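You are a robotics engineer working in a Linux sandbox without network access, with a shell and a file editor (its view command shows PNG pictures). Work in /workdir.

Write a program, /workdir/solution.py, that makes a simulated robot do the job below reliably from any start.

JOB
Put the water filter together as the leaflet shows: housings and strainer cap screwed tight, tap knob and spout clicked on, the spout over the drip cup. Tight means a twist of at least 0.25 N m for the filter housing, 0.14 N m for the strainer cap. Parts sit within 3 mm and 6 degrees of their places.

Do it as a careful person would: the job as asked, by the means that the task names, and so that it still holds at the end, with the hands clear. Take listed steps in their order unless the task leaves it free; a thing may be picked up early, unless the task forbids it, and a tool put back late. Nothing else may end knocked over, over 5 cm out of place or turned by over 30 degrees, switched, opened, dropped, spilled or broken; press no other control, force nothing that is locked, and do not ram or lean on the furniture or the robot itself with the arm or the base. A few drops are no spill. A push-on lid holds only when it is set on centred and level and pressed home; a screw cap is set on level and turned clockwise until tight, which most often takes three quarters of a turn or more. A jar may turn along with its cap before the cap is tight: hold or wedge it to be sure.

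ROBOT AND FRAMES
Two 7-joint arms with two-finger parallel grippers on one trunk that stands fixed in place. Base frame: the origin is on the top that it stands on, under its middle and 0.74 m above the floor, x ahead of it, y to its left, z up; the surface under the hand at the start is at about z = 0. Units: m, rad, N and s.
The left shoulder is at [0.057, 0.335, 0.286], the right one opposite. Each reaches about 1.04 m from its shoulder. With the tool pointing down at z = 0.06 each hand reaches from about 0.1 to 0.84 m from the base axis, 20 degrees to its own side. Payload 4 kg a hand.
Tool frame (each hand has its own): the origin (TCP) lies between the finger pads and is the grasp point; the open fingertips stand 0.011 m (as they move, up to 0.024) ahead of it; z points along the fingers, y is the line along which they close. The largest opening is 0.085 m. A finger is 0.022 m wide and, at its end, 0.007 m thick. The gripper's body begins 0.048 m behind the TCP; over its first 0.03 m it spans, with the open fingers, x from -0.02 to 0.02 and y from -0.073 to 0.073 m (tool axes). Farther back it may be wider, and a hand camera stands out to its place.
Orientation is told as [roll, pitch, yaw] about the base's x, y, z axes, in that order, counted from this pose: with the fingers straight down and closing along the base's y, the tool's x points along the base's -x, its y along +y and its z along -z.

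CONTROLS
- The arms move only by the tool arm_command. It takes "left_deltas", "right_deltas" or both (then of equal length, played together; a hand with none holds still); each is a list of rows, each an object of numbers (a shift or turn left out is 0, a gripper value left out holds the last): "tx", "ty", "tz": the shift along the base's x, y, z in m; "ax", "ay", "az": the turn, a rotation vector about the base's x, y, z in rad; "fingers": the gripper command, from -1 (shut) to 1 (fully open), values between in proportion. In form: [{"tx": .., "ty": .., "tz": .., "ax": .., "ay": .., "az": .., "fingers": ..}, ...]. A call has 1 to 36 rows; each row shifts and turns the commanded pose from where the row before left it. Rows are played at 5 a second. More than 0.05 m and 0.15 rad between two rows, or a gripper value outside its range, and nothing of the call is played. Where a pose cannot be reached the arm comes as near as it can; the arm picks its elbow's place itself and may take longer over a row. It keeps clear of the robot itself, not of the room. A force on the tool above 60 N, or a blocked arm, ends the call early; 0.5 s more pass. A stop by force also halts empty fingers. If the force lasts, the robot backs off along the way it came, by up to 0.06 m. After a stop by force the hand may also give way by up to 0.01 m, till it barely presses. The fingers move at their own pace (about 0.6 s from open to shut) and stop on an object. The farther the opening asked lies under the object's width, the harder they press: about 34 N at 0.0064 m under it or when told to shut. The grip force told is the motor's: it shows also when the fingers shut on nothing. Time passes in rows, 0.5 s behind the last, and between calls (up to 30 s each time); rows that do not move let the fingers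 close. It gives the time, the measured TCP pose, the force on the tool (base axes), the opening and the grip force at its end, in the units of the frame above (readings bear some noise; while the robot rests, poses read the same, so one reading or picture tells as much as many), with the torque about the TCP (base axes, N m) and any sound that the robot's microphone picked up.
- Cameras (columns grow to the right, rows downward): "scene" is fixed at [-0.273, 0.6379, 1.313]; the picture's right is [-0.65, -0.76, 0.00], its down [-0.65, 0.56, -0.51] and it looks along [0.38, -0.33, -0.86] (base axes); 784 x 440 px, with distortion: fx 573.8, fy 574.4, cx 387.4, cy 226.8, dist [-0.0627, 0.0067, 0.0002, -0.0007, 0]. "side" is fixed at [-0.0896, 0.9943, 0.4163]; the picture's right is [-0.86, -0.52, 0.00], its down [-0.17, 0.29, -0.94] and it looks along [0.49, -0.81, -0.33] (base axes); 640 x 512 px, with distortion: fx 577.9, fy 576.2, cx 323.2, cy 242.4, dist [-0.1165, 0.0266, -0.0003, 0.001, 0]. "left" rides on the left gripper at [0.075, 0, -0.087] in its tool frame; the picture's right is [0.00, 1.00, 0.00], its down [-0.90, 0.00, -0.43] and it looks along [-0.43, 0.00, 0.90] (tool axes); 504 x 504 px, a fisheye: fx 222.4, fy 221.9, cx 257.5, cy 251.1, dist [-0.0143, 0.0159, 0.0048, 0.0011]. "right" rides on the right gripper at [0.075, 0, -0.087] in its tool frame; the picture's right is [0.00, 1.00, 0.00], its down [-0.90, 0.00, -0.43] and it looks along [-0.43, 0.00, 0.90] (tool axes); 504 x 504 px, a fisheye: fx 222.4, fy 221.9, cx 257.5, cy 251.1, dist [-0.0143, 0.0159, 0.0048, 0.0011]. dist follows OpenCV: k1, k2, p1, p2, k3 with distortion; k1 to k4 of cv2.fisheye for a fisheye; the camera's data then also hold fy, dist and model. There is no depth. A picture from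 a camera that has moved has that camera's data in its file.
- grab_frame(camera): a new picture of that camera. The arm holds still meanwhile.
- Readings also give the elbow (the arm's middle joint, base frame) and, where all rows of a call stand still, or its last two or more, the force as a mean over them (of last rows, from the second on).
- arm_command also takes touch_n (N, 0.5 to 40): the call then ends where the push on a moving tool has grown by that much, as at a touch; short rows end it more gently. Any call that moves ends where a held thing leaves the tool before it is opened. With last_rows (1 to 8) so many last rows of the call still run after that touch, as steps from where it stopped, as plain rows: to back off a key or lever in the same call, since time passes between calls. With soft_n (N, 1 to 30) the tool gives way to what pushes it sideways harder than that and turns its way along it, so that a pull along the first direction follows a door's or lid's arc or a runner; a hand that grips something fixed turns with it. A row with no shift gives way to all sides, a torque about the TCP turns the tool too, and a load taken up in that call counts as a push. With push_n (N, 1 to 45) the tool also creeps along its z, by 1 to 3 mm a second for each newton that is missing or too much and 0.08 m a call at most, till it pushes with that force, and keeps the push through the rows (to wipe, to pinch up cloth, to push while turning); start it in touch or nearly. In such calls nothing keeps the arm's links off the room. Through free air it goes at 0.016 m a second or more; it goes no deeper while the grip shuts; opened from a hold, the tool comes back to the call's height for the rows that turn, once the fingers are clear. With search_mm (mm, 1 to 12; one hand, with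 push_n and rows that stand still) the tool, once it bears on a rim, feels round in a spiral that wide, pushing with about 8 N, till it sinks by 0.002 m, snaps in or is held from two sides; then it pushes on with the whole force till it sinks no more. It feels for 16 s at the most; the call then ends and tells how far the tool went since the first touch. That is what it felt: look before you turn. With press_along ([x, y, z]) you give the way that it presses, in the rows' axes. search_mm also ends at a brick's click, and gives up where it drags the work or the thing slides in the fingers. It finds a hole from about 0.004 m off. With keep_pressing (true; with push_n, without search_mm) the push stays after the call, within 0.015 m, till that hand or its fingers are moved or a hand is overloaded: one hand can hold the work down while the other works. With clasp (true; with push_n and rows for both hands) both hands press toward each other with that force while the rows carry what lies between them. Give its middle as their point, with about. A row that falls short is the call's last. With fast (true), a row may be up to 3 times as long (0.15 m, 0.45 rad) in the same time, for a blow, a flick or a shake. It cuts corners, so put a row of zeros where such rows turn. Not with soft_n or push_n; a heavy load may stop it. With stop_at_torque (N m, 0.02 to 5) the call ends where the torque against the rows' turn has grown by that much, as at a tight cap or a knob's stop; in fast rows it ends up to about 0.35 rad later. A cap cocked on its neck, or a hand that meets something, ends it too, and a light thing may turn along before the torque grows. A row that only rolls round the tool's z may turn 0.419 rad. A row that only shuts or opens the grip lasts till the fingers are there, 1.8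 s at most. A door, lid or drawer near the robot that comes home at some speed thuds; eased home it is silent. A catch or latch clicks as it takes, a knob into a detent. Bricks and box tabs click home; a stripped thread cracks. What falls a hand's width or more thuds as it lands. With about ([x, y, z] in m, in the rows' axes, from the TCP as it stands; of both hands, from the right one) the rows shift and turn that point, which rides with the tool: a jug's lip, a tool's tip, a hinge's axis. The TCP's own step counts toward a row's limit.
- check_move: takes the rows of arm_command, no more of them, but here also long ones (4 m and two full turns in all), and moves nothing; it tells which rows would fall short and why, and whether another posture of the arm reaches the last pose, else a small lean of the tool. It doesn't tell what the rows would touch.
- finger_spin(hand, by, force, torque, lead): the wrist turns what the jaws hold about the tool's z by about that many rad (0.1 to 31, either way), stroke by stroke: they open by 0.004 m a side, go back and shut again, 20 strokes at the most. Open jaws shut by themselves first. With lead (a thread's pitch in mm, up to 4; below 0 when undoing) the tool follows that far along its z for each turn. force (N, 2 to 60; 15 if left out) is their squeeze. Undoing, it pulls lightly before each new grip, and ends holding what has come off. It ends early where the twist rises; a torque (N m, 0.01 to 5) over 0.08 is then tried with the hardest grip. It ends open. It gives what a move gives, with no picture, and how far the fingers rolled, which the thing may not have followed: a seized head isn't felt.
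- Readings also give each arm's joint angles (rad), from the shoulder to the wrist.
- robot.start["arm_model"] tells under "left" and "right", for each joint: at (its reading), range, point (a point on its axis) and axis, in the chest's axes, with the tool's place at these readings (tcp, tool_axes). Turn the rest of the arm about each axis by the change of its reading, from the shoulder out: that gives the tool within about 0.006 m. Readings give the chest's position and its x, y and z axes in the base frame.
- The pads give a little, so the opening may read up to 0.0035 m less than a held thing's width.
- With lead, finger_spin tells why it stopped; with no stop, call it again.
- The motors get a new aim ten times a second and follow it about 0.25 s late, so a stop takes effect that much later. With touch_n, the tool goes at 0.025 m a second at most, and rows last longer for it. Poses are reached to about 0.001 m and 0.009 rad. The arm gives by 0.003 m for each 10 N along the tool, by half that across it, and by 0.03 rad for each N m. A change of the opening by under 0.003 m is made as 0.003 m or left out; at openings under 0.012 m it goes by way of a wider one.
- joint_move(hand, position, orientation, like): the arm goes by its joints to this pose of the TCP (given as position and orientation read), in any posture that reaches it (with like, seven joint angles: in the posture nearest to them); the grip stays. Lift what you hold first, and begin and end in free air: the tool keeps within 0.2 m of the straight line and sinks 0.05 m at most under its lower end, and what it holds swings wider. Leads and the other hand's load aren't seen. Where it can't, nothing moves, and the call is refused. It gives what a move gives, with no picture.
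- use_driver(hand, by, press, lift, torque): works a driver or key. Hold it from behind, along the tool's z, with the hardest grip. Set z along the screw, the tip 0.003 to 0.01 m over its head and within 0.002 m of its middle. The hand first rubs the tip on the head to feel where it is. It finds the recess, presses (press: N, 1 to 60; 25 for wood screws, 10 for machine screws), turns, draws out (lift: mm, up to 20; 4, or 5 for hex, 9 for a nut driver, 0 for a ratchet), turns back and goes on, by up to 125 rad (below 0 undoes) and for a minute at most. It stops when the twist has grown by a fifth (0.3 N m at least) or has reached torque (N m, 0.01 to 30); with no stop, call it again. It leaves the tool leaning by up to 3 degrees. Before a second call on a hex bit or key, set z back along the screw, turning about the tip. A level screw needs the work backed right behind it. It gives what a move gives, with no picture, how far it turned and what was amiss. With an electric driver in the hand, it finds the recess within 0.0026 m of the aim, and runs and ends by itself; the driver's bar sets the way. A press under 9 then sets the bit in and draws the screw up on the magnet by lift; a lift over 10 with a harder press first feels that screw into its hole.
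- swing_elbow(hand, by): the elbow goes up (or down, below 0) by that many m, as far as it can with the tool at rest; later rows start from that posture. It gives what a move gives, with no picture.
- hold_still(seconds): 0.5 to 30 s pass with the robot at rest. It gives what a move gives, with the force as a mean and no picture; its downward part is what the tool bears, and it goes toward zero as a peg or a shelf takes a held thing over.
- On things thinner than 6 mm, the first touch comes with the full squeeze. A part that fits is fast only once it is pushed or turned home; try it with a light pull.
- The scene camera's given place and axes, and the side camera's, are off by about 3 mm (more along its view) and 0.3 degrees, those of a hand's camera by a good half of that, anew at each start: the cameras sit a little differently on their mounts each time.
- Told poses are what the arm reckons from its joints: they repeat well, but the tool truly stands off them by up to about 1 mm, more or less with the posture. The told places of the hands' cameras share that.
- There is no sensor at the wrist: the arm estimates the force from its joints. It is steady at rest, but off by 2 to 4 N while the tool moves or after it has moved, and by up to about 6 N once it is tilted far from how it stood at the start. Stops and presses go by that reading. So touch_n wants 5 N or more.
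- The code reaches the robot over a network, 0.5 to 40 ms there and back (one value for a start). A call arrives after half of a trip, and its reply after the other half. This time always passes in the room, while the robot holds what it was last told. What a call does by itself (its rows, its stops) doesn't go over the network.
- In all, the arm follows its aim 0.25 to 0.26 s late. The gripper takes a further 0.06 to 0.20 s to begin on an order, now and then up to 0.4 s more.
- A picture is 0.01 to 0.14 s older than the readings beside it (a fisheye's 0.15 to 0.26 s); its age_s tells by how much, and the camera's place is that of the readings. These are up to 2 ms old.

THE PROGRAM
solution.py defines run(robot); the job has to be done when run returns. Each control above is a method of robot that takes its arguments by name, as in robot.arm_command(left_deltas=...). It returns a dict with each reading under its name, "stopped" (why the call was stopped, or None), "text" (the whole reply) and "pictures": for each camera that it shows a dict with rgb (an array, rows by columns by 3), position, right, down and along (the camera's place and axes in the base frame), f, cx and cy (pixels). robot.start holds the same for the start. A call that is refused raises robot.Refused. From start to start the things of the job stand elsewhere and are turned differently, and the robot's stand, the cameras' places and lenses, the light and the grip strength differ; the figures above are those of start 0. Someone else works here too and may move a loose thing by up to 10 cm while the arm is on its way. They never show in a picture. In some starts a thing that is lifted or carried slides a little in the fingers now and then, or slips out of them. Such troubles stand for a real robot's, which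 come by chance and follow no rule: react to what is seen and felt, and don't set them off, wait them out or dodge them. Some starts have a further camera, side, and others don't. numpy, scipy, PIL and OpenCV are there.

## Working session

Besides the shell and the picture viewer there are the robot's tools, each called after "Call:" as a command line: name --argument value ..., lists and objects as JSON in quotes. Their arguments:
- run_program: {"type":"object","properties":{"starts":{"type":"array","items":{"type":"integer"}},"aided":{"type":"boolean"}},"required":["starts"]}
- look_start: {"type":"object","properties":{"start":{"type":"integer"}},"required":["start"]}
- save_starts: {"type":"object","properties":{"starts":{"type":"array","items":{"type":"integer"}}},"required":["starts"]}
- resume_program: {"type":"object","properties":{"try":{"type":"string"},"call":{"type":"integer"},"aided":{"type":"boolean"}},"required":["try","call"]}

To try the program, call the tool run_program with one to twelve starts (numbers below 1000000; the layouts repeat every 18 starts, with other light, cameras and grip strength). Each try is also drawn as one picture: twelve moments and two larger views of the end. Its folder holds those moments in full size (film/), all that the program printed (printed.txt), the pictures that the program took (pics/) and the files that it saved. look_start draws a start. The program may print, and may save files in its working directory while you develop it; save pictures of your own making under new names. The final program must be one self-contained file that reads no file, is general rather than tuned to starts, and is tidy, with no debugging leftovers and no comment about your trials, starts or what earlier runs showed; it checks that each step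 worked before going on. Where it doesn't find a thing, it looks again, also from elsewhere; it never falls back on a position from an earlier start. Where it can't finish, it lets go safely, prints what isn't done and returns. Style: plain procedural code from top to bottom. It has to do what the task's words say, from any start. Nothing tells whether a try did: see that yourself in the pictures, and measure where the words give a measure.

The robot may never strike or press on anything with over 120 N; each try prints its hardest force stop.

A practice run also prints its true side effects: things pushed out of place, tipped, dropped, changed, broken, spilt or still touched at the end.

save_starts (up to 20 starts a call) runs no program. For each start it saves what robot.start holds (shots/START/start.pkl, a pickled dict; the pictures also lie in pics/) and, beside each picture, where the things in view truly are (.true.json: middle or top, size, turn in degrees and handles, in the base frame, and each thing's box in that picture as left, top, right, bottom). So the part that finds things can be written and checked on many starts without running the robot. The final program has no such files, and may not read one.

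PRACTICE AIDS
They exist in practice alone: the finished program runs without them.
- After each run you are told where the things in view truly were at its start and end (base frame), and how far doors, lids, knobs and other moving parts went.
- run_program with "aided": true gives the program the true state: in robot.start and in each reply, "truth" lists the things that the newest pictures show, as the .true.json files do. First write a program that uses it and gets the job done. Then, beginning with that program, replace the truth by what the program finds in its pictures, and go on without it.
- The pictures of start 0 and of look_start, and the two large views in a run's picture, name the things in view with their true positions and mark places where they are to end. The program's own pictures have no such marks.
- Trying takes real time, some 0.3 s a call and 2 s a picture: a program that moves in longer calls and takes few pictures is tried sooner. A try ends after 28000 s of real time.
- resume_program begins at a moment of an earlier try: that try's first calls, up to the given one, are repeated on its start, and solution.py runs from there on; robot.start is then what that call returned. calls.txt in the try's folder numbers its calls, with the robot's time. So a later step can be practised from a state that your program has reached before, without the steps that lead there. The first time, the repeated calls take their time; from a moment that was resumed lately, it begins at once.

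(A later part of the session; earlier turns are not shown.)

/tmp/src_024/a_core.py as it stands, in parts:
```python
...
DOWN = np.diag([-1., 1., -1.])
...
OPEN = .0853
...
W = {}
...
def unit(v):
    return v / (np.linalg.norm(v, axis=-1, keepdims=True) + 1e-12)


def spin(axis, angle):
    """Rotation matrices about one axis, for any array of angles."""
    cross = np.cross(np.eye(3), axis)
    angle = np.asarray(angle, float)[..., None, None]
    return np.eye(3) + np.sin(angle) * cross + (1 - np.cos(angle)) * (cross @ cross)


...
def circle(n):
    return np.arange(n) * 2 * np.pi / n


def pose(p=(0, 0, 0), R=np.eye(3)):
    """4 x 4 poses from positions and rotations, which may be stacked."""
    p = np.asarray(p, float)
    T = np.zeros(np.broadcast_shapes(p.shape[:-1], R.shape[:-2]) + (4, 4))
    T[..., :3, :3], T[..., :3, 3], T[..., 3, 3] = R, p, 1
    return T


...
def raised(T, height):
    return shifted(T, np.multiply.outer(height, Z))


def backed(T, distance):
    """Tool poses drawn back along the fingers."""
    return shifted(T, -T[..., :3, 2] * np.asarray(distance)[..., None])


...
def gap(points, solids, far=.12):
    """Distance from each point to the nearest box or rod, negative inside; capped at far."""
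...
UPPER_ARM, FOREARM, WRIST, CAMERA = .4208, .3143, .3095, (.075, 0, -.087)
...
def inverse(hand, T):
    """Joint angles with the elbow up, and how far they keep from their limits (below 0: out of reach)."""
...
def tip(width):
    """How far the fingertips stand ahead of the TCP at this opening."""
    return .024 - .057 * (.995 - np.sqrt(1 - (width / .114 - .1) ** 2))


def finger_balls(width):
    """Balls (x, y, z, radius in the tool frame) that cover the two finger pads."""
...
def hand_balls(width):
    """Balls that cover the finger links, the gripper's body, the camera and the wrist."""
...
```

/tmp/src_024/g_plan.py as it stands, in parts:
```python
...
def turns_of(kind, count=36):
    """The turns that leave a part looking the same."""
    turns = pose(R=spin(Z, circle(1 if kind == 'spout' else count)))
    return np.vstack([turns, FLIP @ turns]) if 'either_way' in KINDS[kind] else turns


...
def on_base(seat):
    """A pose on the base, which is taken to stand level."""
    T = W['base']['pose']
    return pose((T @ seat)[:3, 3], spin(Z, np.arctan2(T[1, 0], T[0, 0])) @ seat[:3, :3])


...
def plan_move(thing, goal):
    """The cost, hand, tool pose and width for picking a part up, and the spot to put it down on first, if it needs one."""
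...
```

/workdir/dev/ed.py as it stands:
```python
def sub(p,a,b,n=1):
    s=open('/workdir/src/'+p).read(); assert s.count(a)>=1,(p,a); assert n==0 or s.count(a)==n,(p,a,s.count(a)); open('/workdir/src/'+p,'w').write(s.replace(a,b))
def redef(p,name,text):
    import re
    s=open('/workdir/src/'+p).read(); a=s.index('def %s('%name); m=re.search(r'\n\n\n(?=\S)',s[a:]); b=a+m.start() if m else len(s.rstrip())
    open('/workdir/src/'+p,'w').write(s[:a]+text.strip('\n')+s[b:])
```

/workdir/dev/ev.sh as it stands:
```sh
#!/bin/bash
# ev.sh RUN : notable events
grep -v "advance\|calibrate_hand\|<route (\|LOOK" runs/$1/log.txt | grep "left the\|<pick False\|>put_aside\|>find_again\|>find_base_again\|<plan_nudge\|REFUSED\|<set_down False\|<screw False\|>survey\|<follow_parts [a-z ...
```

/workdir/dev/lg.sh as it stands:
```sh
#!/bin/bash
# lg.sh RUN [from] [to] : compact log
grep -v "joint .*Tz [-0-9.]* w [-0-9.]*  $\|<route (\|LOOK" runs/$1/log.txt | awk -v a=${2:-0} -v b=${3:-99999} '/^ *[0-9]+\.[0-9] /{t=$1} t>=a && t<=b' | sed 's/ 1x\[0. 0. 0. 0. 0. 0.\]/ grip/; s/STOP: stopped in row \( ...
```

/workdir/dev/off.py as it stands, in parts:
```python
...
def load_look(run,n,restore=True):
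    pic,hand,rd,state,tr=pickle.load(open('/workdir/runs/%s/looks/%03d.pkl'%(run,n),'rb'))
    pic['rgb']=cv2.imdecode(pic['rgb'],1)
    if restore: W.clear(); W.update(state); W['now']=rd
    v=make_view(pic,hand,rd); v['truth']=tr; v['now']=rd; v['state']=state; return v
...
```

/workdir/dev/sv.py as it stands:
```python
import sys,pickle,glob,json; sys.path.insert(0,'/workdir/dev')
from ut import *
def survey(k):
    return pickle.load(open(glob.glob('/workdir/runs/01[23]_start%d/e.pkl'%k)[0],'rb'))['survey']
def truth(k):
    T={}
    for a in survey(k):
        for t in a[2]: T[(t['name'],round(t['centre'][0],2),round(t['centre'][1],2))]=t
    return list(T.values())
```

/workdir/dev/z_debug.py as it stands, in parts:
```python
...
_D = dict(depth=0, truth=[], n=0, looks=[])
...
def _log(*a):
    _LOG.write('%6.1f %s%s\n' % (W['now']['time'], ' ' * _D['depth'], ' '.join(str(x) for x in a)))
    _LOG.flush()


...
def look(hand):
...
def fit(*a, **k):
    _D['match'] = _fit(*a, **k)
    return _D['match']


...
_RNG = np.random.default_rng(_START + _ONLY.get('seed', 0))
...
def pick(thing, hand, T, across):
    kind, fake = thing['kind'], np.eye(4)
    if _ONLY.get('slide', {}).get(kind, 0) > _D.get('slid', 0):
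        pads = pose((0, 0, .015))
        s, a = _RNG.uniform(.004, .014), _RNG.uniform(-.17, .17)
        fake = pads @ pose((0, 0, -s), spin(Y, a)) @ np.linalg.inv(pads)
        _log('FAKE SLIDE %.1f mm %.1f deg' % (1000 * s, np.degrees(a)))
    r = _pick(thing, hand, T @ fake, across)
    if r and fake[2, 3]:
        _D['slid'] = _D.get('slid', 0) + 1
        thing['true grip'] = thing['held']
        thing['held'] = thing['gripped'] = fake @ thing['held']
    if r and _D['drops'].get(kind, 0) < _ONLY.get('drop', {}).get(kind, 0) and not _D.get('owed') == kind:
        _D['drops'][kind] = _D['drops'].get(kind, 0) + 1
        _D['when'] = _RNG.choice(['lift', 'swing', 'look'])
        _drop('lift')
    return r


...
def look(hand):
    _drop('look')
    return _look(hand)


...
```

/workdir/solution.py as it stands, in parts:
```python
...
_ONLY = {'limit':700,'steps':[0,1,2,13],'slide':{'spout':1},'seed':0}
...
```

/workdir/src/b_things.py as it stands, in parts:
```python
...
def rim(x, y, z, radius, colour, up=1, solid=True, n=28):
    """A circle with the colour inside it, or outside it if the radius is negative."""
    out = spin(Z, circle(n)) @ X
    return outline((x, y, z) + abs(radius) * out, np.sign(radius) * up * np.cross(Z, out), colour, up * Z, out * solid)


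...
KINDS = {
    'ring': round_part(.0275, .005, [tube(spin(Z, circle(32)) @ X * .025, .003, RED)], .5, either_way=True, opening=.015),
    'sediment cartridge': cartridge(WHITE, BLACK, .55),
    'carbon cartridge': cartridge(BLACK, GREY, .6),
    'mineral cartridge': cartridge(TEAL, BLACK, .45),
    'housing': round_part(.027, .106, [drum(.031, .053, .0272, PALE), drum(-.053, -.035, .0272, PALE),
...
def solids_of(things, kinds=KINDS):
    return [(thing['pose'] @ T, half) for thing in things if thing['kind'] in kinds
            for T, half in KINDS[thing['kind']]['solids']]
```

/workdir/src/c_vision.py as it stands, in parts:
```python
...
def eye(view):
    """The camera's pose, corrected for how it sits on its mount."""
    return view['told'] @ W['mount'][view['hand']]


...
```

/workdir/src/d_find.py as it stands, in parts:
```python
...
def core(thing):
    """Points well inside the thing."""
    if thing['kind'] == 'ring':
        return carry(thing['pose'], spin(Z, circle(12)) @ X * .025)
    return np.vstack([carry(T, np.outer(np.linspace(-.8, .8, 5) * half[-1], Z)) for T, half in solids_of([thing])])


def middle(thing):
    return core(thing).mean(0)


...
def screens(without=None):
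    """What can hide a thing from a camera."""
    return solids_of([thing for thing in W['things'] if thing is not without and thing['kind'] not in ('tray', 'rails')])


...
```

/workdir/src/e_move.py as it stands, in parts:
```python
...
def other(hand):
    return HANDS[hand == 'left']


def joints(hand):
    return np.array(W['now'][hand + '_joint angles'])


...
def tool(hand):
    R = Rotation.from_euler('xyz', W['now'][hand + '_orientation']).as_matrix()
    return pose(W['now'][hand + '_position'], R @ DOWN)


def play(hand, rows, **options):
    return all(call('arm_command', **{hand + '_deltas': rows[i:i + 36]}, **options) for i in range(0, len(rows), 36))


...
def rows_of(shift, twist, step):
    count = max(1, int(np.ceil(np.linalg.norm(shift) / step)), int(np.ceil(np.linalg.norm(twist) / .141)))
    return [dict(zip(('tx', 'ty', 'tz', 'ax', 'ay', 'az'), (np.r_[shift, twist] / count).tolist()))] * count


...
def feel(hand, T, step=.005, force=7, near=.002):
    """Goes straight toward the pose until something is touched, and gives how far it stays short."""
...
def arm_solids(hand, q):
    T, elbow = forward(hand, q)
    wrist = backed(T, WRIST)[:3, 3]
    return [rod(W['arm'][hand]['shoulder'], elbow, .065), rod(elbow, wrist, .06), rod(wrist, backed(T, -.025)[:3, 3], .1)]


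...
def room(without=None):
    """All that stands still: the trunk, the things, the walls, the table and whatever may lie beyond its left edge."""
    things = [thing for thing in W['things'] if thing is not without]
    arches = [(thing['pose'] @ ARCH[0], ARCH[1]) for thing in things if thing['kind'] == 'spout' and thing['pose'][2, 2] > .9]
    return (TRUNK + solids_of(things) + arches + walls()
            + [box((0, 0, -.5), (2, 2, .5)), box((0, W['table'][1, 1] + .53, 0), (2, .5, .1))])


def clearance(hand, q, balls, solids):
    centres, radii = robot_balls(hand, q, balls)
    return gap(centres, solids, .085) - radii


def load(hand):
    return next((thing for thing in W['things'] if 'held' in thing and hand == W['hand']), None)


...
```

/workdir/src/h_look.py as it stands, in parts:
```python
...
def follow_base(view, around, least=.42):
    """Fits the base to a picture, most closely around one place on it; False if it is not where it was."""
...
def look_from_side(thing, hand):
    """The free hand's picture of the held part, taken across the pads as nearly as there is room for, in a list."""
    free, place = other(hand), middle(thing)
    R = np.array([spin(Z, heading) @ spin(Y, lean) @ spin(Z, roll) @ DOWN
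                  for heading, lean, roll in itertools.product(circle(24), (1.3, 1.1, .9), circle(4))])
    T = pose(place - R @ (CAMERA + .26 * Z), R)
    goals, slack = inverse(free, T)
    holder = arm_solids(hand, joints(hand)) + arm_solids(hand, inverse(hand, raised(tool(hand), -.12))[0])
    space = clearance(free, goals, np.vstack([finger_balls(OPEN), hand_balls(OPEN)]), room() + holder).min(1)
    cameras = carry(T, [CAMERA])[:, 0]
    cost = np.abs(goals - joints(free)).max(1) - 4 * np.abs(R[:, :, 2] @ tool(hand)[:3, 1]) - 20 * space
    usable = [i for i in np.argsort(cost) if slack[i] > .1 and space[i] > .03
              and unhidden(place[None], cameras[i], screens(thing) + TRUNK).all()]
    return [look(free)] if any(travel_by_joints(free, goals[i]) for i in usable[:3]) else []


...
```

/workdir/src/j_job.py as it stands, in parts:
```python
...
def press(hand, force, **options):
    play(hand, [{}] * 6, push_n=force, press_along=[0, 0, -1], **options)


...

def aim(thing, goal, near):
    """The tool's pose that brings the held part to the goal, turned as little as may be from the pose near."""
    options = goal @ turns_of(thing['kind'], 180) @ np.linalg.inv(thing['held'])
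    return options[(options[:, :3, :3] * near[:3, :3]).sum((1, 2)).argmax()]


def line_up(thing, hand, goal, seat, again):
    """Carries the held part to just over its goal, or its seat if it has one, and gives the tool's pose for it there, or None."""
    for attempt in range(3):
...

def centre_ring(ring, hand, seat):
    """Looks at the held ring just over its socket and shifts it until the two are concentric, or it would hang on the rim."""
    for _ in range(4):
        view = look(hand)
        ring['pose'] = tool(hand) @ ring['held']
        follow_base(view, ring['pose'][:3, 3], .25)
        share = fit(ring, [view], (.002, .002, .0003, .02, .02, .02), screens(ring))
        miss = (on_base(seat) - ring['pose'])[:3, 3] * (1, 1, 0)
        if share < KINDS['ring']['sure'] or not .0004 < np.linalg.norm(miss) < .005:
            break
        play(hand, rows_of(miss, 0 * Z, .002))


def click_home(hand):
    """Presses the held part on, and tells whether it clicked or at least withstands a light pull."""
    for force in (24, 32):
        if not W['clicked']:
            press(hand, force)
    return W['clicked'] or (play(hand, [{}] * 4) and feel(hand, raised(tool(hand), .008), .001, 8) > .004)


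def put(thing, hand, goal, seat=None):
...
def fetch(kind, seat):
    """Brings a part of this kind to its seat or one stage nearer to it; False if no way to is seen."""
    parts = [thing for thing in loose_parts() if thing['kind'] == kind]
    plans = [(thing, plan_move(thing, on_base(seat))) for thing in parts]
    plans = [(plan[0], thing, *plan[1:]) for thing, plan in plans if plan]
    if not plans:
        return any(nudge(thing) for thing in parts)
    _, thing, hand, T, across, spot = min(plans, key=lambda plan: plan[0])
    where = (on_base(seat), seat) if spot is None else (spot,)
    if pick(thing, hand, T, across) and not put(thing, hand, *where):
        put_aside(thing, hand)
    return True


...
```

```bash
cd /workdir; cat > dev/t58.py <<'EOF'
__name__='x'; exec(open('/workdir/dev/off.py').read())
import re
np.set_printoptions(precision=2,suppress=True,linewidth=200)
for k in (36,37,39,42,43):
    run='025_start%d'%k; L=open('/workdir/runs/%s/log.txt'%run).read()
    n=int(re.search(r'FAKE.*?<pick True.*?LOOK (\d+)',L,re.S).group(1)); v=load_look(run,n); hand=v['hand']; thing=load(hand); thing['pose']=tool(hand)@thing['held']
    free, place = other(hand), middle(thing)
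    R = np.array([spin(Z, heading) @ spin(Y, lean) @ spin(Z, roll) @ DOWN for heading, lean, roll in itertools.product(circle(24), (1.3, 1.1, .9), circle(4))])
    T = pose(place - R @ (CAMERA + .26 * Z), R)
    goals, slack = inverse(free, T)
    holder = arm_solids(hand, joints(hand)) + arm_solids(hand, inverse(hand, raised(tool(hand), -.12))[0])
    B=np.vstack([finger_balls(OPEN), hand_balls(OPEN)])
    ok=slack>.1
    print(k,hand,place,ok.sum(),[np.sort(clearance(free, goals, B, s).min(1)[ok])[-5:] for s in (room(),holder[:3],holder[3:])])
EOF
python dev/t58.py; W=170 dev/lg.sh 025_start43 410 430;  W=170 dev/lg.sh 025_start46 530 548
```

```text
36 right [ 0.37 -0.07  0.25] 96 [array([0.03, 0.03, 0.03, 0.03, 0.03]), array([0.03, 0.03, 0.03, 0.03, 0.03]), array([0.03, 0.03, 0.03, 0.03, 0.03])]
37 right [ 0.36 -0.06  0.25] 96 [array([0.03, 0.03, 0.03, 0.03, 0.03]), array([0.03, 0.03, 0.03, 0.03, 0.03]), array([0.03, 0.03, 0.03, 0.03, 0.03])]
39 right [ 0.37 -0.28  0.25] 100 [array([0.03, 0.03, 0.03, 0.03, 0.03]), array([0.03, 0.03, 0.03, 0.03, 0.03]), array([0.03, 0.03, 0.03, 0.03, 0.03])]
42 right [ 0.17 -0.17  0.24] 98 [array([0.03, 0.03, 0.03, 0.03, 0.03]), array([0.03, 0.03, 0.03, 0.03, 0.03]), array([0.03, 0.03, 0.03, 0.03, 0.03])]
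43 right [0.27 0.11 0.25] 98 [array([0.03, 0.03, 0.03, 0.03, 0.03]), array([0.03, 0.03, 0.03, 0.03, 0.03]), array([0.03, 0.03, 0.03, 0.03, 0.03])]
 413.4 #225 r 6x[0. 0. 0. 0. 0. 0.] {'push_n': 9, 'press_along': [0, 0, -1], 'search_mm': 5} -> [246.5 103.6 156. ] F [3.2 3.1 6. ] Tz -0.10 w 9.9 
 414.6 #226 r 6x[ 0. 0. -10.2 0. 0. 0. ] {'touch_n': 6} -> [246.4 103.8 156. ] F [ 0.9 0.2 -1.4] Tz 0.04 w 9.9 STOP4 touch
 414.6 <set_down True 
 414.6 >click_home right
 416.4 #227 r 6x[0. 0. 0. 0. 0. 0.] {'push_n': 24, 'press_along': [0, 0, -1]} -> [252.1 107.5 154.3] F [ 2.2 -0.8 22.8] Tz 0.05 w 9.9 
 418.1 #228 r 6x[0. 0. 0. 0. 0. 0.] {'push_n': 32, 'press_along': [0, 0, -1]} -> [254.2 107.1 147.5] F [ 6.3 -1.9 28.2] Tz 0.04 w 9.9 
 419.4 #229 r 4x[0. 0. 0. 0. 0. 0.] -> [254.4 107.3 147.2] F [ 6.5 -2.7 28.2] Tz 0.05 w 9.9 
 420.3 #230 r 9x[0. 0. 8. 0. 0. 0.] {'touch_n': 8} -> [253.4 107. 147.1] F [-1.3 0.9 -0.7] Tz 0.00 w 9.9 STOP2 touch
 420.3 <click_home True 
 421.4 #231 r grip -> [253.4 107. 147. ] F [-0.8 0.9 -1.1] Tz 0.00 w 33.9 
 422.7 #232 r 4x[-0.6 -0.6 20. 0. 0. 0. ] {'touch_n': 12} -> [252.8 106.3 167.8] F [-1.5 -0.5 -2.2] Tz -0.08 w 33.9 
 423.4 #233 r 1x[-1. -0.8 29.2 0. 0. 0. ] -> [251.8 105.5 196.6] F [-0.7 0.6 -1.3] Tz -0.08 w 33.9 
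 424.1 #234 r 1x[ 0. -0. 0.4 -0.1 -0.1 -0.1] -> [251.1 105.1 196.3] F [-1.1 0.8 -1.2] Tz -0.04 w 33.9 
 424.1 <put True 
 424.1 <advance True [cpu 1.5]
 424.1 >advance 13
 424.1 >finish spou 13
 425.1 <follow_base True base@[289. -21. 30.] err [0.5 0.3 1.2] tilt 0.2/0 yaw 90.3/90.0 m0.88 
 425.1 <sits False spou@[284. 110. 106.] err [ 19.6 -30.5 71.2] tilt 0.2/88 m0.14 
 425.1 >find_again spou
 530.6 #306 r 17x[ -0. -0.1 -84.6 0.4 -0.2 -0.1] {'touch_n': 7} -> [ 157.7 -194.2 177.5] F [ 1.1 1. -1.7] Tz -0.14 w 9.9 
 531.6 <follow_base True base@[ 291. -171. 29.] err [1.5 1.2 0.2] tilt 0.0/0 yaw 173.7/174.0 m0.83 
 532.4 #309 r 1x[ 0.2 0.5 0.5 -0. 0.1 -0.1] -> [ 157.8 -193.3 177.6] F [ 0.7 0.2 -1.4] Tz -0.12 w 9.9 
 532.4 >set_down right <[ 157.8 -193.7 149.8] 10deg> 0.004 0.008 True
 533.6 #310 r 6x[ 0. -0.4 -21.8 -0.1 -0.2 0.3] {'touch_n': 7} -> [ 157.9 -193.3 174.9] F [ 0.3 1.3 -1.7] Tz -0.27 w 9.9 STOP3 touch
 535.4 #311 r 5x[ -0.1 -0.4 -19.1 -0.1 -0.2 0.1] {'touch_n': 7} -> [ 157.6 -194. 157.6] F [-0.2 -1.5 -0.2] Tz -0.15 w 9.9 STOP5 touch
 536.5 #312 r 6x[ 0.2 0.3 -11.8 -0.1 0.1 0.2] {'touch_n': 6} -> [ 157.6 -194. 157.6] F [ 0.2 -0.5 0.5] Tz -0.22 w 9.9 STOP3 touch
 536.5 <set_down True 
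 536.5 >click_home right
 538.2 #313 r 6x[0. 0. 0. 0. 0. 0.] {'push_n': 24, 'press_along': [0, 0, -1]} -> [ 159.4 -189.7 155.2] F [-2. 3.6 19.4] Tz -0.03 w 9.9 
 539.9 #314 r 6x[0. 0. 0. 0. 0. 0.] {'push_n': 32, 'press_along': [0, 0, -1]} -> [ 158.2 -191.8 140.5] F [-4.2 1.8 16.9] Tz -0.06 w 9.9 
 541.2 #315 r 4x[0. 0. 0. 0. 0. 0.] -> [ 158.2 -191.8 140.5] F [-4. 2. 17.] Tz -0.06 w 9.9 
 542.1 #316 r 9x[0. 0. 8. 0. 0. 0.] {'touch_n': 8} -> [ 157.7 -192.9 140.5] F [-0.8 0.8 -1.9] Tz -0.12 w 9.9 STOP2 touch
 542.1 <click_home True 
 543.3 #317 r grip -> [ 157.8 -194.5 140.4] F [-1.8 1.2 -1.8] Tz -0.01 w 33.9 
 544.6 #318 r 4x[ 0.3 3.4 19.7 0. 0. 0. ] {'touch_n': 12} -> [ 158. -190.8 160. ] F [ 1.7 -0.3 -2.7] Tz -0.20 w 33.9 
 545.5 #319 r 2x[ 0.5 4.7 29.7 -0. 0. 0.1] -> [ 158.7 -186.4 189.6] F [ 0.1 -0.6 -3. ] Tz -0.20 w 33.9 
 546.2 #320 r 1x[-0.2 0.3 0.1 -0.1 0.1 0. ] -> [ 158.9 -186.3 189.6] F [ 0.3 -1.2 -3.7] Tz -0.09 w 33.9 
 546.2 <put True [cpu 1.6]
 546.2 <advance True [cpu 2.2]
 546.2 >advance 13
 546.2 >finish spou 13
 547.3 <follow_base True base@[ 291. -171. 29.] err [1.2 0.9 0.3] tilt 0.0/0 yaw 173.7/174.0 m0.87 
 547.3 <sits False spou@[ 161. -162. 106.] err [ 2.5 -12.7 44.8] tilt 0.0/53 m0.22 
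 547.3 >find_again spou
```

```bash
cd /workdir; for k in 36 37 39 40 41 42 43 44 45 46 47 49; do echo "== $k $(grep -E '<press_ring' runs/025_start$k/log.txt | awk '{printf "%s ", $3}') | centre looks: $(awk '/>centre_ring/{f=1;n=0} f&&/LOOK/{n++} /<centre_ring/{f=0; printf "%d ", n}' runs/025_start$k/log.txt)"; done; W=160 dev/ev.sh 025_start49
```

```text
== 36 True True False True  | centre looks: 4 2 4 4 
== 37 True True True  | centre looks: 2 1 4 
== 39 True True True  | centre looks: 4 2 1 
== 40 False True True False True  | centre looks: 1 4 4 4 
== 41 True True True  | centre looks: 1 3 2 
== 42 True True True  | centre looks: 4 1 2 
== 43 True True True  | centre looks: 2 1 1 
== 44 True True True  | centre looks: 3 4 4 
== 45 True True True  | centre looks: 2 2 1 
== 46 True False True True  | centre looks: 1 4 4 4 
== 47 True True True  | centre looks: 4 2 1 
== 49 False False True False False  | centre looks: 4 1 4 1 
 179.3 <follow_base False base@[ 343. -161. 29.] err [ 0.7 13.4 0.3] tilt 0.0/0 yaw -90.5/-91.0 m0.37 
 179.3 >find_base_again right
 212.0 #113 r 5x[ 0.3 -0.2 -14.3 -0.3 0.1 0.3] {'touch_n': 10} -> [377.7 -53.8 67.2] F [ 0.1 1.3 -1.2] Tz 0.12 w 53.9 STOP: stopped in row 4 (right hand): the h
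 213.7 #115 r 1x[-0.4 -0.2 25.6 0.1 -0.3 -0.1] -> [377.3 -54.2 89.1] F [ 0.2 1.8 -2.7] Tz -0.14 w 46.7 STOP: stopped in row 1 (right hand): the held thing left 
 220.9 <press_ring False 
 221.9 >find_again ring
 243.6 <find_parts (ring) ring@[379. -45. 53.] err [-0.4 1.2 1.7] tilt 29.4/29 m0.87 
 305.6 <press_ring False 
 306.6 >find_again ring
 328.4 <find_parts (ring) ring@[377. -54. 41.] err [-0.5 0.9 1.9] tilt 3.0/0 m0.77 
 413.5 <press_ring False 
 414.5 >find_again ring
 436.1 <find_parts (ring) ring@[ 377. -135. 49.] err [ 0.1 1. -0.5] tilt 20.7/23 m0.83 
 514.6 <press_ring False 
 515.8 >find_again ring
 544.0 >survey (view,view,view)
 693.6 <pick False 
```

```bash
cd /workdir; cat > dev/t59.py <<'EOF'
# centre_ring: misses per look, and the outcome
__name__='x'; exec(open('/workdir/dev/off.py').read())
import re
np.set_printoptions(precision=1,suppress=True,linewidth=200)
for run in sorted(glob.glob('/workdir/runs/%s_start*'%sys.argv[1])):
    run=run.split('/')[-1]; L=open('/workdir/runs/%s/log.txt'%run).read()
    for m in re.finditer(r'>centre_ring ring (\w+) <\[(.*?)\].*?\n(.*?)<centre_ring.*?LOOK (\d+)',L,re.S):
        hand=m.group(1); seat=pose(np.array(m.group(2).split(),float)/1000); s=run[4:]+' '+hand[0]
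        for n in re.findall(r'LOOK (\d+)',m.group(3)):
            v=load_look(run,int(n)); ring=load(hand); T=tool(hand); ring['pose']=T@ring['held']; follow_base(v,ring['pose'][:3,3],.25)
            sh=fit(ring,[v],(.002,.002,.0003,.02,.02,.02),screens(ring)); miss=(on_base(seat)-ring['pose'])[:3,3]
            tipp=backed(T,-tip(.007))[:3,3]; near=unit((tipp-ring['pose'][:3,3])*(1,1,0)); side=np.cross(Z,near)
            s+=' | %4.1f %4.1f'%(-1000*miss@near,-1000*miss@side)
        S=on_base(seat)[:3,3]; v1=load_look(run,int(m.group(4)))
        t1=min([t for t in v1['truth'] if t['name']=='sealing ring'],key=lambda t:np.linalg.norm(t['centre'][:2]-S[:2]))
        print('%-70s z %.1f m %.2f tilt %.0f tool %.0f n=%s -> %s'%(s,1000*ring['pose'][2,3],sh,np.degrees(np.arccos(min(1,abs(ring['pose'][2,2])))),np.degrees(np.arccos(-T[2,2])),n,'HUNG %d'%t1['tilt'] if t1['tilt']>5 else 'ok'))
EOF
python dev/t59.py 025; W=150 dev/lg.sh 025_start44 120 175 | head -50
```

```text
start36 r |  0.6  0.2 | -0.2 -0.6 | -0.2  0.6 |  0.4 -0.8              z 59.3 m 0.77 tilt 1 tool 3 n=22 -> ok
start36 l | -0.0 -0.5 |  0.1  0.3                                      z 59.1 m 0.80 tilt 1 tool 5 n=33 -> ok
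start36 r |  0.6  1.3 |  0.4 -0.3 | -0.2  0.6 | -0.5 -1.0              z 59.7 m 0.73 tilt 1 tool 14 n=44 -> HUNG 26
start36 l | -0.5 -0.1 | -0.5 -0.1 |  0.8 -0.3 |  0.1  0.4              z 59.7 m 0.71 tilt 1 tool 24 n=74 -> ok
start37 r |  0.1  1.0 |  0.1  0.0                                      z 59.5 m 0.76 tilt 1 tool 3 n=20 -> ok
start37 l | -0.1  0.2                                                  z 60.0 m 0.71 tilt 1 tool 3 n=30 -> ok
start37 r |  0.5  0.3 | -0.2 -0.7 |  0.5  0.3 | -1.0  0.2              z 58.6 m 0.65 tilt 1 tool 15 n=57 -> ok
start39 r | -0.5  0.2 |  0.5  0.3 | -0.7 -1.0 |  0.3  0.1              z 59.1 m 0.77 tilt 1 tool 3 n=22 -> HUNG 18
start39 r |  0.3 -0.3 |  0.3 -0.3                                      z 59.7 m 0.75 tilt 1 tool 6 n=30 -> ok
start39 l |  0.3  0.1                                                  z 59.1 m 0.76 tilt 1 tool 15 n=40 -> HUNG 15
start40 r | -0.2 -0.3                                                  z 59.3 m 0.78 tilt 1 tool 3 n=19 -> HUNG 18
start40 r |  0.5  0.8 | -0.7  0.1 |  0.4  0.2 | -0.7 -0.0              z 58.8 m 0.72 tilt 1 tool 10 n=34 -> ok
start40 r |  0.4 -0.2 | -0.2  0.5 |  0.5 -0.3 | -0.2  0.5              z 58.5 m 0.72 tilt 1 tool 6 n=45 -> HUNG 20
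start40 r |  0.4  0.6 |  0.6 -0.7 | -0.9 -0.0 |  0.3  0.0              z 59.1 m 0.78 tilt 1 tool 12 n=66 -> ok
start41 r |  0.1 -0.3                                                  z 59.9 m 0.77 tilt 0 tool 5 n=19 -> ok
start41 r |  0.8  1.1 | -0.4 -0.8 | -0.1  0.2                          z 59.0 m 0.79 tilt 1 tool 5 n=28 -> ok
start41 r | -0.5  1.1 | -0.1 -0.3                                      z 59.7 m 0.74 tilt 1 tool 11 n=36 -> ok
start42 r |  0.5  0.2 |  0.6  0.2 | -0.8  0.1 | -0.2 -0.6              z 59.0 m 0.77 tilt 0 tool 4 n=22 -> ok
start42 l |  0.0 -0.0                                                  z 58.5 m 0.80 tilt 1 tool 13 n=32 -> ok
start42 l | -0.8 -0.3 |  0.4 -0.1                                      z 60.3 m 0.71 tilt 1 tool 11 n=40 -> ok
start43 r |  0.9 -0.4 | -0.2  0.4                                      z 59.0 m 0.74 tilt 1 tool 6 n=20 -> ok
start43 l |  0.2 -0.3                                                  z 59.0 m 0.75 tilt 1 tool 3 n=31 -> ok
start43 r | -0.1 -0.3                                                  z 59.2 m 0.79 tilt 1 tool 6 n=38 -> ok
start44 l | -0.1 -0.8 |  0.5  0.4 | -0.4 -0.0                          z 59.0 m 0.79 tilt 1 tool 4 n=21 -> ok
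start44 r |  0.1  1.4 |  0.4 -0.0 |  0.5 -0.0 | -0.7 -0.2              z 59.0 m 0.73 tilt 1 tool 7 n=35 -> ok
start44 r |  0.4  1.2 | -0.3 -0.4 | -0.3 -0.4 | -0.3 -0.3              z 57.7 m 0.76 tilt 1 tool 11 n=45 -> ok
start45 r | -0.5  0.5 |  0.2  0.1                                      z 58.9 m 0.78 tilt 1 tool 2 n=20 -> ok
start45 l |  0.7 -0.1 |  0.0  0.2                                      z 58.8 m 0.71 tilt 1 tool 11 n=31 -> ok
start45 l |  0.2  0.1                                                  z 59.5 m 0.76 tilt 1 tool 10 n=60 -> ok
start46 r | -0.3  0.1                                                  z 59.6 m 0.63 tilt 0 tool 5 n=19 -> ok
start46 r |  0.6  0.2 | -0.1 -0.8 | -0.7 -0.1 |  0.0  0.6              z 58.3 m 0.76 tilt 1 tool 6 n=29 -> HUNG 19
start46 r |  0.0 -0.4 |  0.1 -0.4 | -0.0  0.8 |  0.1 -0.4              z 57.8 m 0.78 tilt 1 tool 14 n=42 -> ok
start46 r |  0.7 -0.5 | -0.6 -0.4 |  0.1  0.6 | -0.5 -0.3              z 58.6 m 0.75 tilt 1 tool 11 n=52 -> ok
start47 r | -0.1  0.4 | -0.5 -0.2 |  0.6 -0.3 |  0.2  0.8              z 58.8 m 0.70 tilt 1 tool 2 n=22 -> ok
start47 r |  0.2 -1.0 | -0.0 -0.2                                      z 58.9 m 0.77 tilt 1 tool 2 n=30 -> ok
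start47 l |  0.2 -0.4                                                  z 59.7 m 0.71 tilt 1 tool 9 n=40 -> ok
start49 r | -1.7  3.2 | -2.1  3.6 | -0.8  2.0 | -1.7  2.7              z 59.3 m 0.81 tilt 1 tool 7 n=22 -> HUNG 27
start49 r | -0.2 -0.2                                                  z 59.8 m 0.75 tilt 1 tool 25 n=36 -> HUNG 17
start49 r | -0.2 -0.4 | -0.2 -0.5 |  0.0  0.9 | -0.3 -0.7              z 59.5 m 0.76 tilt 1 tool 6 n=51 -> HUNG 21
start49 l | -0.6  0.6                                                  z 60.0 m 0.27 tilt 0 tool 20 n=64 -> HUNG 21
 141.3 <calibrate_hand None True [ 0.2 -0.1 -2.6] [ 0.8 -0.4 -0.2] 
 147.3 #53 l grip -> [ 250.6 -281.5 173.5] F [0.7 1.7 0.1] Tz -0.06 w 14.8 
 148.3 <follow_parts None ring@[ 249. -316. 14.] err [-1. -0.8 -0.6] tilt 0.0/0 m0.84 
 152.6 #56 l 18x[ 2.3 0.5 -88.6 -0.1 -0.3 -3.8] {'touch_n': 7} -> [ 252. -281.2 85.5] F [0.4 0.7 1.1] Tz -0.06 w 14.8 
 153.6 <follow_parts None ring@[ 249. -316. 14.] err [-1.3 -0.7 -0.6] tilt 0.0/0 m0.81 
 154.4 #59 l 1x[ 0. 0.4 -0.8 0.1 0.3 1.4] -> [ 251.7 -281.2 84.5] F [0.1 0.6 0.3] Tz -0.07 w 14.8 
 156.9 #60 l 10x[ -0.4 -6.7 -49.1 0.1 0.3 -0.2] {'touch_n': 7} -> [ 252.2 -288.4 35.5] F [1. 2.1 0.1] Tz 0.02 w 14.8 
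 157.8 #61 l grip -> [ 252.2 -288.3 35.3] F [1. 2.2 0.1] Tz 0.01 w 7.5 
 159.5 #62 l 6x[ 0. -0.1 25.2 0. 0. 0. ] {'touch_n': 12} -> [ 251.9 -287.6 61.2] F [ 1.6 1.1 -1.5] Tz -0.07 w 7.5 
 161.2 #63 l 6x[ 0.3 -0.8 112.4 0. 0.1 -0. ] -> [ 251.7 -288.6 173.4] F [ 2.9 1.1 -1.9] Tz -0.03 w 7.5 
 161.2 <pick True 
 161.2 >put ring left <[387.8 105.4 37.8] 0deg> <[-120. 34. 38.5] 0deg>
 167.2 <follow_load True ring@[388. 106. 154.] err [-0.6 -0.5 -0.2] tilt 4.1/4 m0.79 
 167.2 <follow_base True base@[352. -14. 30.] err [ 0.1 -0.6 0.8] tilt 0.2/0 yaw -91.2/-91.0 m0.90 
 167.9 #68 l 1x[-1. -1.9 1.7 3.7 -1.6 1.2] -> [393.1 130.9 175.5] F [ 0.8 1.5 -1.9] Tz -0.03 w 7.5 
 171.1 #69 l 13x[ -0.1 0. -63. 0.3 0.5 -0.2] {'touch_n': 7} -> [393.1 130.6 113. ] F [-0.6 1.7 -0.5] Tz 0.09 w 7.5 
 172.1 <follow_base True base@[352. -13. 30.] err [-0.2 -0.5 0.7] tilt 0.2/0 yaw -91.2/-91.0 m0.86 
 172.8 #72 l 1x[-0.2 0.4 -0.3 0. -0.3 -0.3] -> [392.7 131.3 112.3] F [ 2.6 -0.2 0.6] Tz 0.03 w 7.5 
 172.8 >set_down left <[392.9 131. 84.4] 4deg> 0.004 0.003 False
 174.5 #73 l 6x[ 0.2 -0.3 -21.9 -0.2 0.1 0.3] {'touch_n': 7} -> [392.7 130.9 90.2] F [1.1 1.4 1. ] Tz 0.03 w 7.5 
```

```bash
cd /workdir; W=165 dev/lg.sh 025_start49 120 225 | grep -v "grip ->" | head -60
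```

```text
 127.3 <calibrate_hand None True [ 0.7 -0.1 -2.8] [ 1.1 0.2 -0.2] 
 131.8 <follow_parts None ring@[217. 114. 15.] err [-0.5 0.9 -0.1] tilt 2.0/0 m0.82 
 136.1 #55 r 18x[ 0.4 1. -87.2 0.3 0.3 -0.6] {'touch_n': 7} -> [215.5 82.3 87.7] F [1.2 2. 0.3] Tz 0.03 w 14.8 
 137.1 <follow_parts None ring@[218. 114. 15.] err [-0.3 1. -0.1] tilt 1.2/0 m0.82 
 138.0 #58 r 1x[ 1.1 -2.2 -1.8 1.3 -0.3 1.9] -> [217.1 80. 85.8] F [-1.1 0.6 -0.1] Tz -0.05 w 14.8 
 140.5 #59 r 10x[ 0.4 6.4 -49.4 0.1 -0.2 0. ] {'touch_n': 7} -> [217. 86.2 36.3] F [0.9 1.3 0.5] Tz 0.04 w 14.8 
 143.1 #61 r 6x[ 0. 0. 25.2 0. 0. 0. ] {'touch_n': 12} -> [216.8 85.9 61.8] F [ 0.3 1.4 -1.7] Tz -0.18 w 7.2 
 144.8 #62 r 6x[ 0.2 0.3 112.6 0. 0. 0. ] -> [216.7 86.3 174.5] F [-0.3 2.3 -2.1] Tz -0.18 w 7.2 
 144.8 <pick True 
 144.8 >put ring right <[377.2 -53.7 39.5] 0deg> <[-120. 34. 38.5] 0deg>
 152.9 <follow_load True ring@[377. -52. 152.] err [0.2 0.9 0.1] tilt 1.1/1 m0.78 
 152.9 <follow_base True base@[ 342. -173. 30.] err [0.1 0.6 0.5] tilt 0.0/0 yaw -90.6/-91.0 m0.84 
 153.7 #67 r 1x[ 0.3 -1.9 0.3 0.9 0.6 -0.1] -> [353.2 -40.6 174.2] F [ 0.2 2.5 -1.9] Tz -0.05 w 7.2 
 156.8 #68 r 13x[ 0.6 -0.6 -61.6 0.1 -0.2 -0.1] {'touch_n': 7} -> [353.6 -40.4 112.3] F [2.2 2.4 0.4] Tz 0.09 w 7.2 
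 157.8 <follow_base True base@[ 342. -173. 30.] err [0.3 0.7 0.6] tilt 0.1/0 yaw -90.5/-91.0 m0.70 
 158.6 #71 r 1x[ 0.3 -0.6 0.3 -0.1 0.2 -0.1] -> [354.5 -41.8 113.4] F [ 0.9 2.3 -0.1] Tz -0.04 w 7.2 
 158.6 >set_down right <[353.9 -41.1 84.7] 7deg> 0.004 0.003 False
 160.3 #72 r 6x[ -0.6 0.7 -22.7 0.2 -0.2 0.4] {'touch_n': 7} -> [353.3 -40.9 90.1] F [1.7 2.1 0.9] Tz 0.23 w 7.2 
 161.8 #73 r 5x[ 0.6 -0.2 -9.4 0. 0.2 -0.1] {'touch_n': 6} -> [353.9 -40.7 80.5] F [1.1 1.2 0.4] Tz 0.18 w 7.2 
 161.8 <set_down True 
 161.8 >centre_ring ring right <[-120. 34. 38.5] 0deg>
 162.8 <follow_base True base@[ 342. -170. 29.] err [0.3 4.4 0.3] tilt 0.0/0 yaw -90.4/-91.0 m0.65 
 163.7 #76 r 2x[0.1 3.6 0. 0. 0. 0. ] -> [353.8 -37.4 80.6] F [1.1 1.1 0.3] Tz -0.02 w 7.2 
 164.7 <follow_base True base@[ 343. -166. 29.] err [0.6 8.2 0.3] tilt 0.0/0 yaw -90.5/-91.0 m0.61 
 165.9 #79 r 3x[-0.1 4.2 0. 0. 0. 0. ] -> [353.8 -32.6 81.2] F [ 1.6 -0.7 -0.3] Tz -0.07 w 7.2 
 166.9 <follow_base True base@[ 343. -163. 29.] err [ 0.7 10.6 0.3] tilt 0.0/0 yaw -90.4/-91.0 m0.61 
 167.9 #82 r 2x[0.3 2.1 0. 0. 0. 0. ] -> [354.4 -30.9 80.9] F [ 1.5 0.2 -0.2] Tz -0.08 w 7.2 
 168.9 <follow_base True base@[ 343. -161. 29.] err [ 0.7 13.4 0.3] tilt 0.0/0 yaw -90.5/-91.0 m0.57 
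 169.8 #85 r 2x[-0.2 3.2 0. 0. 0. 0. ] -> [354.4 -28. 80.4] F [ 1. -0.1 -1.1] Tz -0.03 w 7.2 
 169.8 <centre_ring None 
 172.6 #87 r 4x[-2.3 1. 19.8 0. 0. 0. ] {'touch_n': 12} -> [352.3 -26.9 100.7] F [ 1.2 1.8 -3.5] Tz -0.18 w 14.8 
 173.3 #88 r 1x[-3.5 1.6 29.3 -0.1 0.1 -0.1] -> [348.7 -25.2 130. ] F [ 0.4 -0.2 -1.1] Tz -0.07 w 14.8 
 174.2 #89 r 2x[ 0.1 -0.1 43.8 -0. 0.2 0. ] -> [348.3 -25.6 174.5] F [ 0.5 1.1 -2.1] Tz -0.09 w 14.8 
 174.2 <put True 
 174.2 <advance True [cpu 4.6]
 174.2 >advance 0
 174.2 >finish ring 0
 174.2 >press_ring ring
 174.2 >calibrate_hand right
 174.2 <calibrate_hand None True [ 0.7 -0.1 -2.8] [ 1.1 0.2 -0.2] 
 179.3 <follow_base False base@[ 343. -161. 29.] err [ 0.7 13.4 0.3] tilt 0.0/0 yaw -90.5/-91.0 m0.37 
 179.3 >find_base_again right
 197.9 <find_base_again True 
 197.9 >calibrate_hand right
 197.9 <calibrate_hand None True [ 0.7 -0.1 -2.8] [ 1.1 0.2 -0.2] 
 206.8 <follow_base True base@[ 342. -173. 30.] err [0.4 0.6 1.2] tilt 0.2/0 yaw -90.7/-91.0 m0.87 
 207.6 #110 r 1x[-0.1 0.1 -0. 0. -0.1 -0.1] -> [377.1 -53. 173.8] F [-0.2 -0.5 -0.1] Tz 0.12 w 48.7 
 208.7 #111 r 3x[ 0.6 -0.8 -81.1 0. -0.1 -0.1] -> [377.3 -54.8 92.4] F [ 2.2 1. -0.4] Tz 0.08 w 48.7 
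 210.9 #112 r 10x[ 0.4 1. -29.7 -0.1 0.2 0.3] {'touch_n': 10} -> [377.4 -53.6 77. ] F [ 0.1 0.7 -0.4] Tz -0.03 w 49.9 STOP8 touch
 212.0 #113 r 5x[ 0.3 -0.2 -14.3 -0.3 0.1 0.3] {'touch_n': 10} -> [377.7 -53.8 67.2] F [ 0.1 1.3 -1.2] Tz 0.12 w 53.9 STOP4 the held thing left the tool; the command
 212.9 #114 r 2x[ 0. 0. -4.5 0.2 -0.1 -0.1] {'touch_n': 10} -> [378.1 -53.6 67.1] F [-1.8 -0.9 7.7] Tz 0.08 w 53.9 
 213.7 #115 r 1x[-0.4 -0.2 25.6 0.1 -0.3 -0.1] -> [377.3 -54.2 89.1] F [ 0.2 1.8 -2.7] Tz -0.14 w 46.7 STOP1 the held thing left the tool; the commanded pose is now 
 216.6 #116 r 12x[ 0.4 0.4 3.6 0.3 0.3 -90.1] -> [377.7 -54.2 92.7] F [ 0.6 2.1 -1.1] Tz -0.09 w 49.9 
 219.1 #117 r 10x[ 0. 0.4 -30. -0.2 0.1 -0.1] {'touch_n': 10} -> [377.6 -54.7 63.7] F [ 0.7 -0.6 4.8] Tz 0.10 w 49.9 
 219.8 #118 r 1x[ 0.1 0.9 29. -0.1 0. 0.1] -> [376.8 -53.2 91.6] F [ 0.4 0.5 -2.8] Tz -0.16 w 49.9 
 220.9 #119 r 3x[ 0. 0. 82.4 0. 0. 0. ] -> [377.6 -53.5 174.8] F [-0.7 1.2 -1.2] Tz -0.23 w 49.9 
 220.9 <press_ring False 
 221.9 <follow_base True base@[ 342. -173. 30.] err [0.1 0.8 1.2] tilt 0.1/0 yaw -90.6/-91.0 m0.87 
 221.9 >find_again ring
```

```bash
cd /workdir; W=165 dev/lg.sh 025_start49 430 700 | grep -v "grip ->\|^ *[0-9.]* #" | head -70
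```

```text
 436.1 <find_parts (ring) ring@[ 377. -135. 49.] err [ 0.1 1. -0.5] tilt 20.7/23 m0.83 
 436.1 <find_again None 
 436.1 <finish None [cpu 1.2]
 436.1 <advance True [cpu 1.2]
 436.1 >advance 1
 436.1 <plan_move (2.639,left,<[ 256. -430.8 34. ] 24deg>,0.007,None) 
 436.1 <plan_move (3.537,right,<[ 357.9 -119.3 79.7] 4deg>,0.007,None) [cpu 1.9]
 436.1 >pick ring left <[ 256. -430.8 34. ] 24deg> 0.007
 436.1 >calibrate_hand left
 470.4 <calibrate_hand None True [ 1.1 -0.5 -0.8] [ 1.2 0.1 -0.3] 
 478.8 <follow_parts None ring@[ 249. -466. 15.] err [-1.5 -0.6 -0.4] tilt 0.0/0 m0.89 
 484.1 <follow_parts None ring@[ 249. -465. 15.] err [-1.2 -0.5 -0.4] tilt 0.0/0 m0.86 
 491.9 <pick True 
 491.9 >put ring left <[ 376.6 -133.6 39.3] 0deg> <[-40. 34. 38.5] 0deg>
 500.5 <follow_load True ring@[ 377. -133. 154.] err [-0.9 -0.1 0.4] tilt 4.4/5 m0.77 
 500.5 <follow_base True base@[ 342. -174. 30.] err [-0.2 -0.5 0.6] tilt 0.1/0 yaw -90.8/-91.0 m0.82 
 505.4 <follow_base True base@[ 341. -175. 30.] err [-0.5 -0.6 0.8] tilt 0.1/0 yaw -90.8/-91.0 m0.72 
 506.1 >set_down left <[ 406. -124.9 82.7] 20deg> 0.004 0.003 False
 509.4 <set_down True 
 509.4 >centre_ring ring left <[-40. 34. 38.5] 0deg>
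 510.4 <follow_base True base@[ 341. -174. 30.] err [-0.5 -0.5 1. ] tilt 0.2/0 yaw -90.8/-91.0 m0.70 
 510.4 <centre_ring None 
 514.6 <put True 
 514.6 <advance True [cpu 3.8]
 514.6 >advance 1
 514.6 >finish ring 1
 514.6 >press_ring ring
 514.6 <press_ring False 
 515.8 <follow_base True base@[ 342. -175. 30.] err [-0.4 -0.9 0.6] tilt 0.1/0 yaw -90.8/-91.0 m0.80 
 515.8 >find_again ring
 544.0 <find_parts () 
 544.0 >survey (view,view,view)
 609.3 >check_seats (view,view,view,view,view,view)
 609.3 <sits True ring@[377. -54. 39.] err [0.3 1.2 0.4] tilt 0.0/0 m0.74 
 609.3 <check_seats None 
 609.3 <find_parts () [cpu 2.0]
 609.3 <find_parts () [cpu 1.5]
 671.5 >check_seats (view,view,view,view,view,view)
 671.5 <sits True ring@[377. -54. 40.] err [0.3 1.1 0.7] tilt 0.0/0 m0.71 
 671.5 <check_seats None 
 671.5 <find_parts () [cpu 2.5]
 671.5 <find_parts () [cpu 1.5]
 671.5 <survey None 
 leaf@[ 508.3 -184.7 0.6] tilt 0 m0.56
 base@[ 342. -173. 30.] err [-0.1 0.5 1.1] tilt 0.0/0 yaw -90.7/-91.0 m0.80
 carb@[ 226. -583. 52.] err [ 0.2 1.2 -0.2] tilt 0.0/0 m0.92
 mine@[410. 145. 52.] err [-1.1 -0.2 -0.3] tilt 0.0/0 m0.80
 knob@[ 286. -520. 15.] err [0.5 1.4 0.2] tilt 0.0/0 m0.87
 cap@[515. 143. 15.] err [-1.4 -0.3 0.1] tilt 0.0/0 m0.88
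 spou@[ 404. -579. 70.] err [ 0.5 1.4 -0.7] tilt 2.0/2 m0.50
 sedi@[294. 94. 52.] err [-0.4 0.5 -0.1] tilt 0.0/0 m0.70
 hous@[ 139. -114. 29.] err [-0.1 1. 1.6] tilt 89.4/90 m0.86
 hous@[450. 291. 28.] err [-0.9 -0.1 0.7] tilt 89.9/90 m0.80
 hous@[ 388. -684. 29.] err [-0.3 3. 2.1] tilt 89.3/90 m0.82
 cup@[ 598. -445. 12.] err [-0.3 2.6 0.1] tilt 0.0/0 m0.83
 stra@[248. 36. 20.] err [-1.2 0.8 0. ] tilt 0.0/0 m0.61
 ring@[377. -54. 40.] err [0.3 1.1 0.7] tilt 0.0/0 m0.77
 ring@[ 378. -134. 49.] err [ 0.6 0.6 -0. ] tilt 20.7/21 m0.68
 tray@[307.4 126.7 -0.4] tilt 0 m0.58
 tray@[ 341.6 -518.7 -0.2] tilt 0 m0.49
 table [ -95. -865. 715. 425.] [cpu 14.7]
 671.5 <find_again None [cpu 15.9]
 671.5 <finish None [cpu 16.1]
 671.5 <advance True [cpu 16.1]
 671.5 >advance 1
 671.5 <plan_move (3.541,right,<[ 359.2 -117.8 80.1] 4deg>,0.007,None) [cpu 2.1]
 671.5 >pick ring right <[ 359.2 -117.8 80.1] 4deg> 0.007
 671.5 >calibrate_hand right
 671.5 <calibrate_hand None True [ 0.7 -0.1 -2.8] [ 1.1 0.2 -0.2] 
 689.1 <follow_parts None ring@[ 377. -136. 49.] err [ 0.5 -0.8 -0. ] tilt 20.7/21 m0.71 
```

```bash
cd /workdir; cat > /tmp/e3.py <<'EOF'
exec(open('/workdir/dev/ed.py').read())
sub('h_look.py',"space[i] > .03","space[i] > .02")
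redef('j_job.py','centre_ring','''def centre_ring(ring, hand, seat):
    """Looks at the held ring just over its socket, shifts it till they are concentric and lowers it onto the rim."""
    view = look(hand)
    ring['pose'] = tool(hand) @ ring['held']
    share = fit(ring, [view], (.002, .002, .0003, .02, .02, .02), screens(ring))
    miss = (on_base(seat) - ring['pose'])[:3, 3] * (1, 1, 0) + W.get('inject', 0)
    if share > KINDS['ring']['sure'] and np.linalg.norm(miss) > .0004:
        play(hand, rows_of(miss, 0 * Z, .002))
    feel_down = [{'tz': -.0015}] * 5
    play(hand, feel_down, touch_n=6)
''')
redef('j_job.py','click_home','''def click_home(hand):
    """Presses the held part on, and tells whether it clicked or at least withstands a light pull."""
    for force in (24, 32):
        if not W['clicked']:
            press(hand, force)
    # The first pull only takes the push off.
    return W['clicked'] or all(feel(hand, raised(tool(hand), .008), .001, 8) > .004 for _ in range(2))
''')
redef('j_job.py','aim','''def aim(thing, goal, near):
    """The tool's pose that brings the held part to the goal, turned as little as may be from the pose near."""
    options = goal @ turns_of(thing['kind'], 180) @ np.linalg.inv(thing['held'])
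    T = options[(options[:, :3, :3] * near[:3, :3]).sum((1, 2)).argmax()]
    if thing['kind'] == 'ring':
        T = backed(backed(T, -.021) @ pose(R=spin(X, W.get('dip', 0) * np.sign(thing['held'][1, 3]))), .021)
    return T
''')
sub('j_job.py',"""    plans = [(thing, plan_move(thing, on_base(seat))) for thing in parts]
""","""    place = solids_of([dict(kind=kind, pose=on_base(seat))])
    parts = [thing for thing in parts if gap(core(thing), place).min() < min(KINDS[kind]['radius'], .02) + .005] or parts
    plans = [(thing, plan_move(thing, on_base(seat))) for thing in parts]
""")
sub('j_job.py','''    """Brings a part of this kind to its seat or one stage nearer to it; False if no way to is seen."""
''','''    """Brings a part of this kind to its seat or one stage nearer to it; False if no way to is seen.

    One that blocks the seat comes first.
    """
''')
s=open('/workdir/dev/z_debug.py').read()
if 'VARIANT' not in s:
    s=s.replace("""    kind, fake = thing['kind'], np.eye(4)
""","""    kind, fake = thing['kind'], np.eye(4)
    if kind == 'ring' and 'dips' in _ONLY:
        _D['k'] = _D.get('k', _START) + 1
        W['dip'], W['inject'] = _ONLY['dips'][_D['k'] % len(_ONLY['dips'])], spin(Z, _RNG.uniform(0, 7)) @ X * _ONLY.get('inject', 0)
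        _log('VARIANT', W['dip'], *(W['inject'][:2] * 1000).round(2))
""")
open('/workdir/dev/z_debug.py','w').write(s)
EOF
python /tmp/e3.py; dev/build.sh "{'limit':800,'steps':[0,1,2,13],'slide':{'spout':1},'seed':0,'dips':[0,.1],'inject':.001}"
```

```text
2074 lines
```

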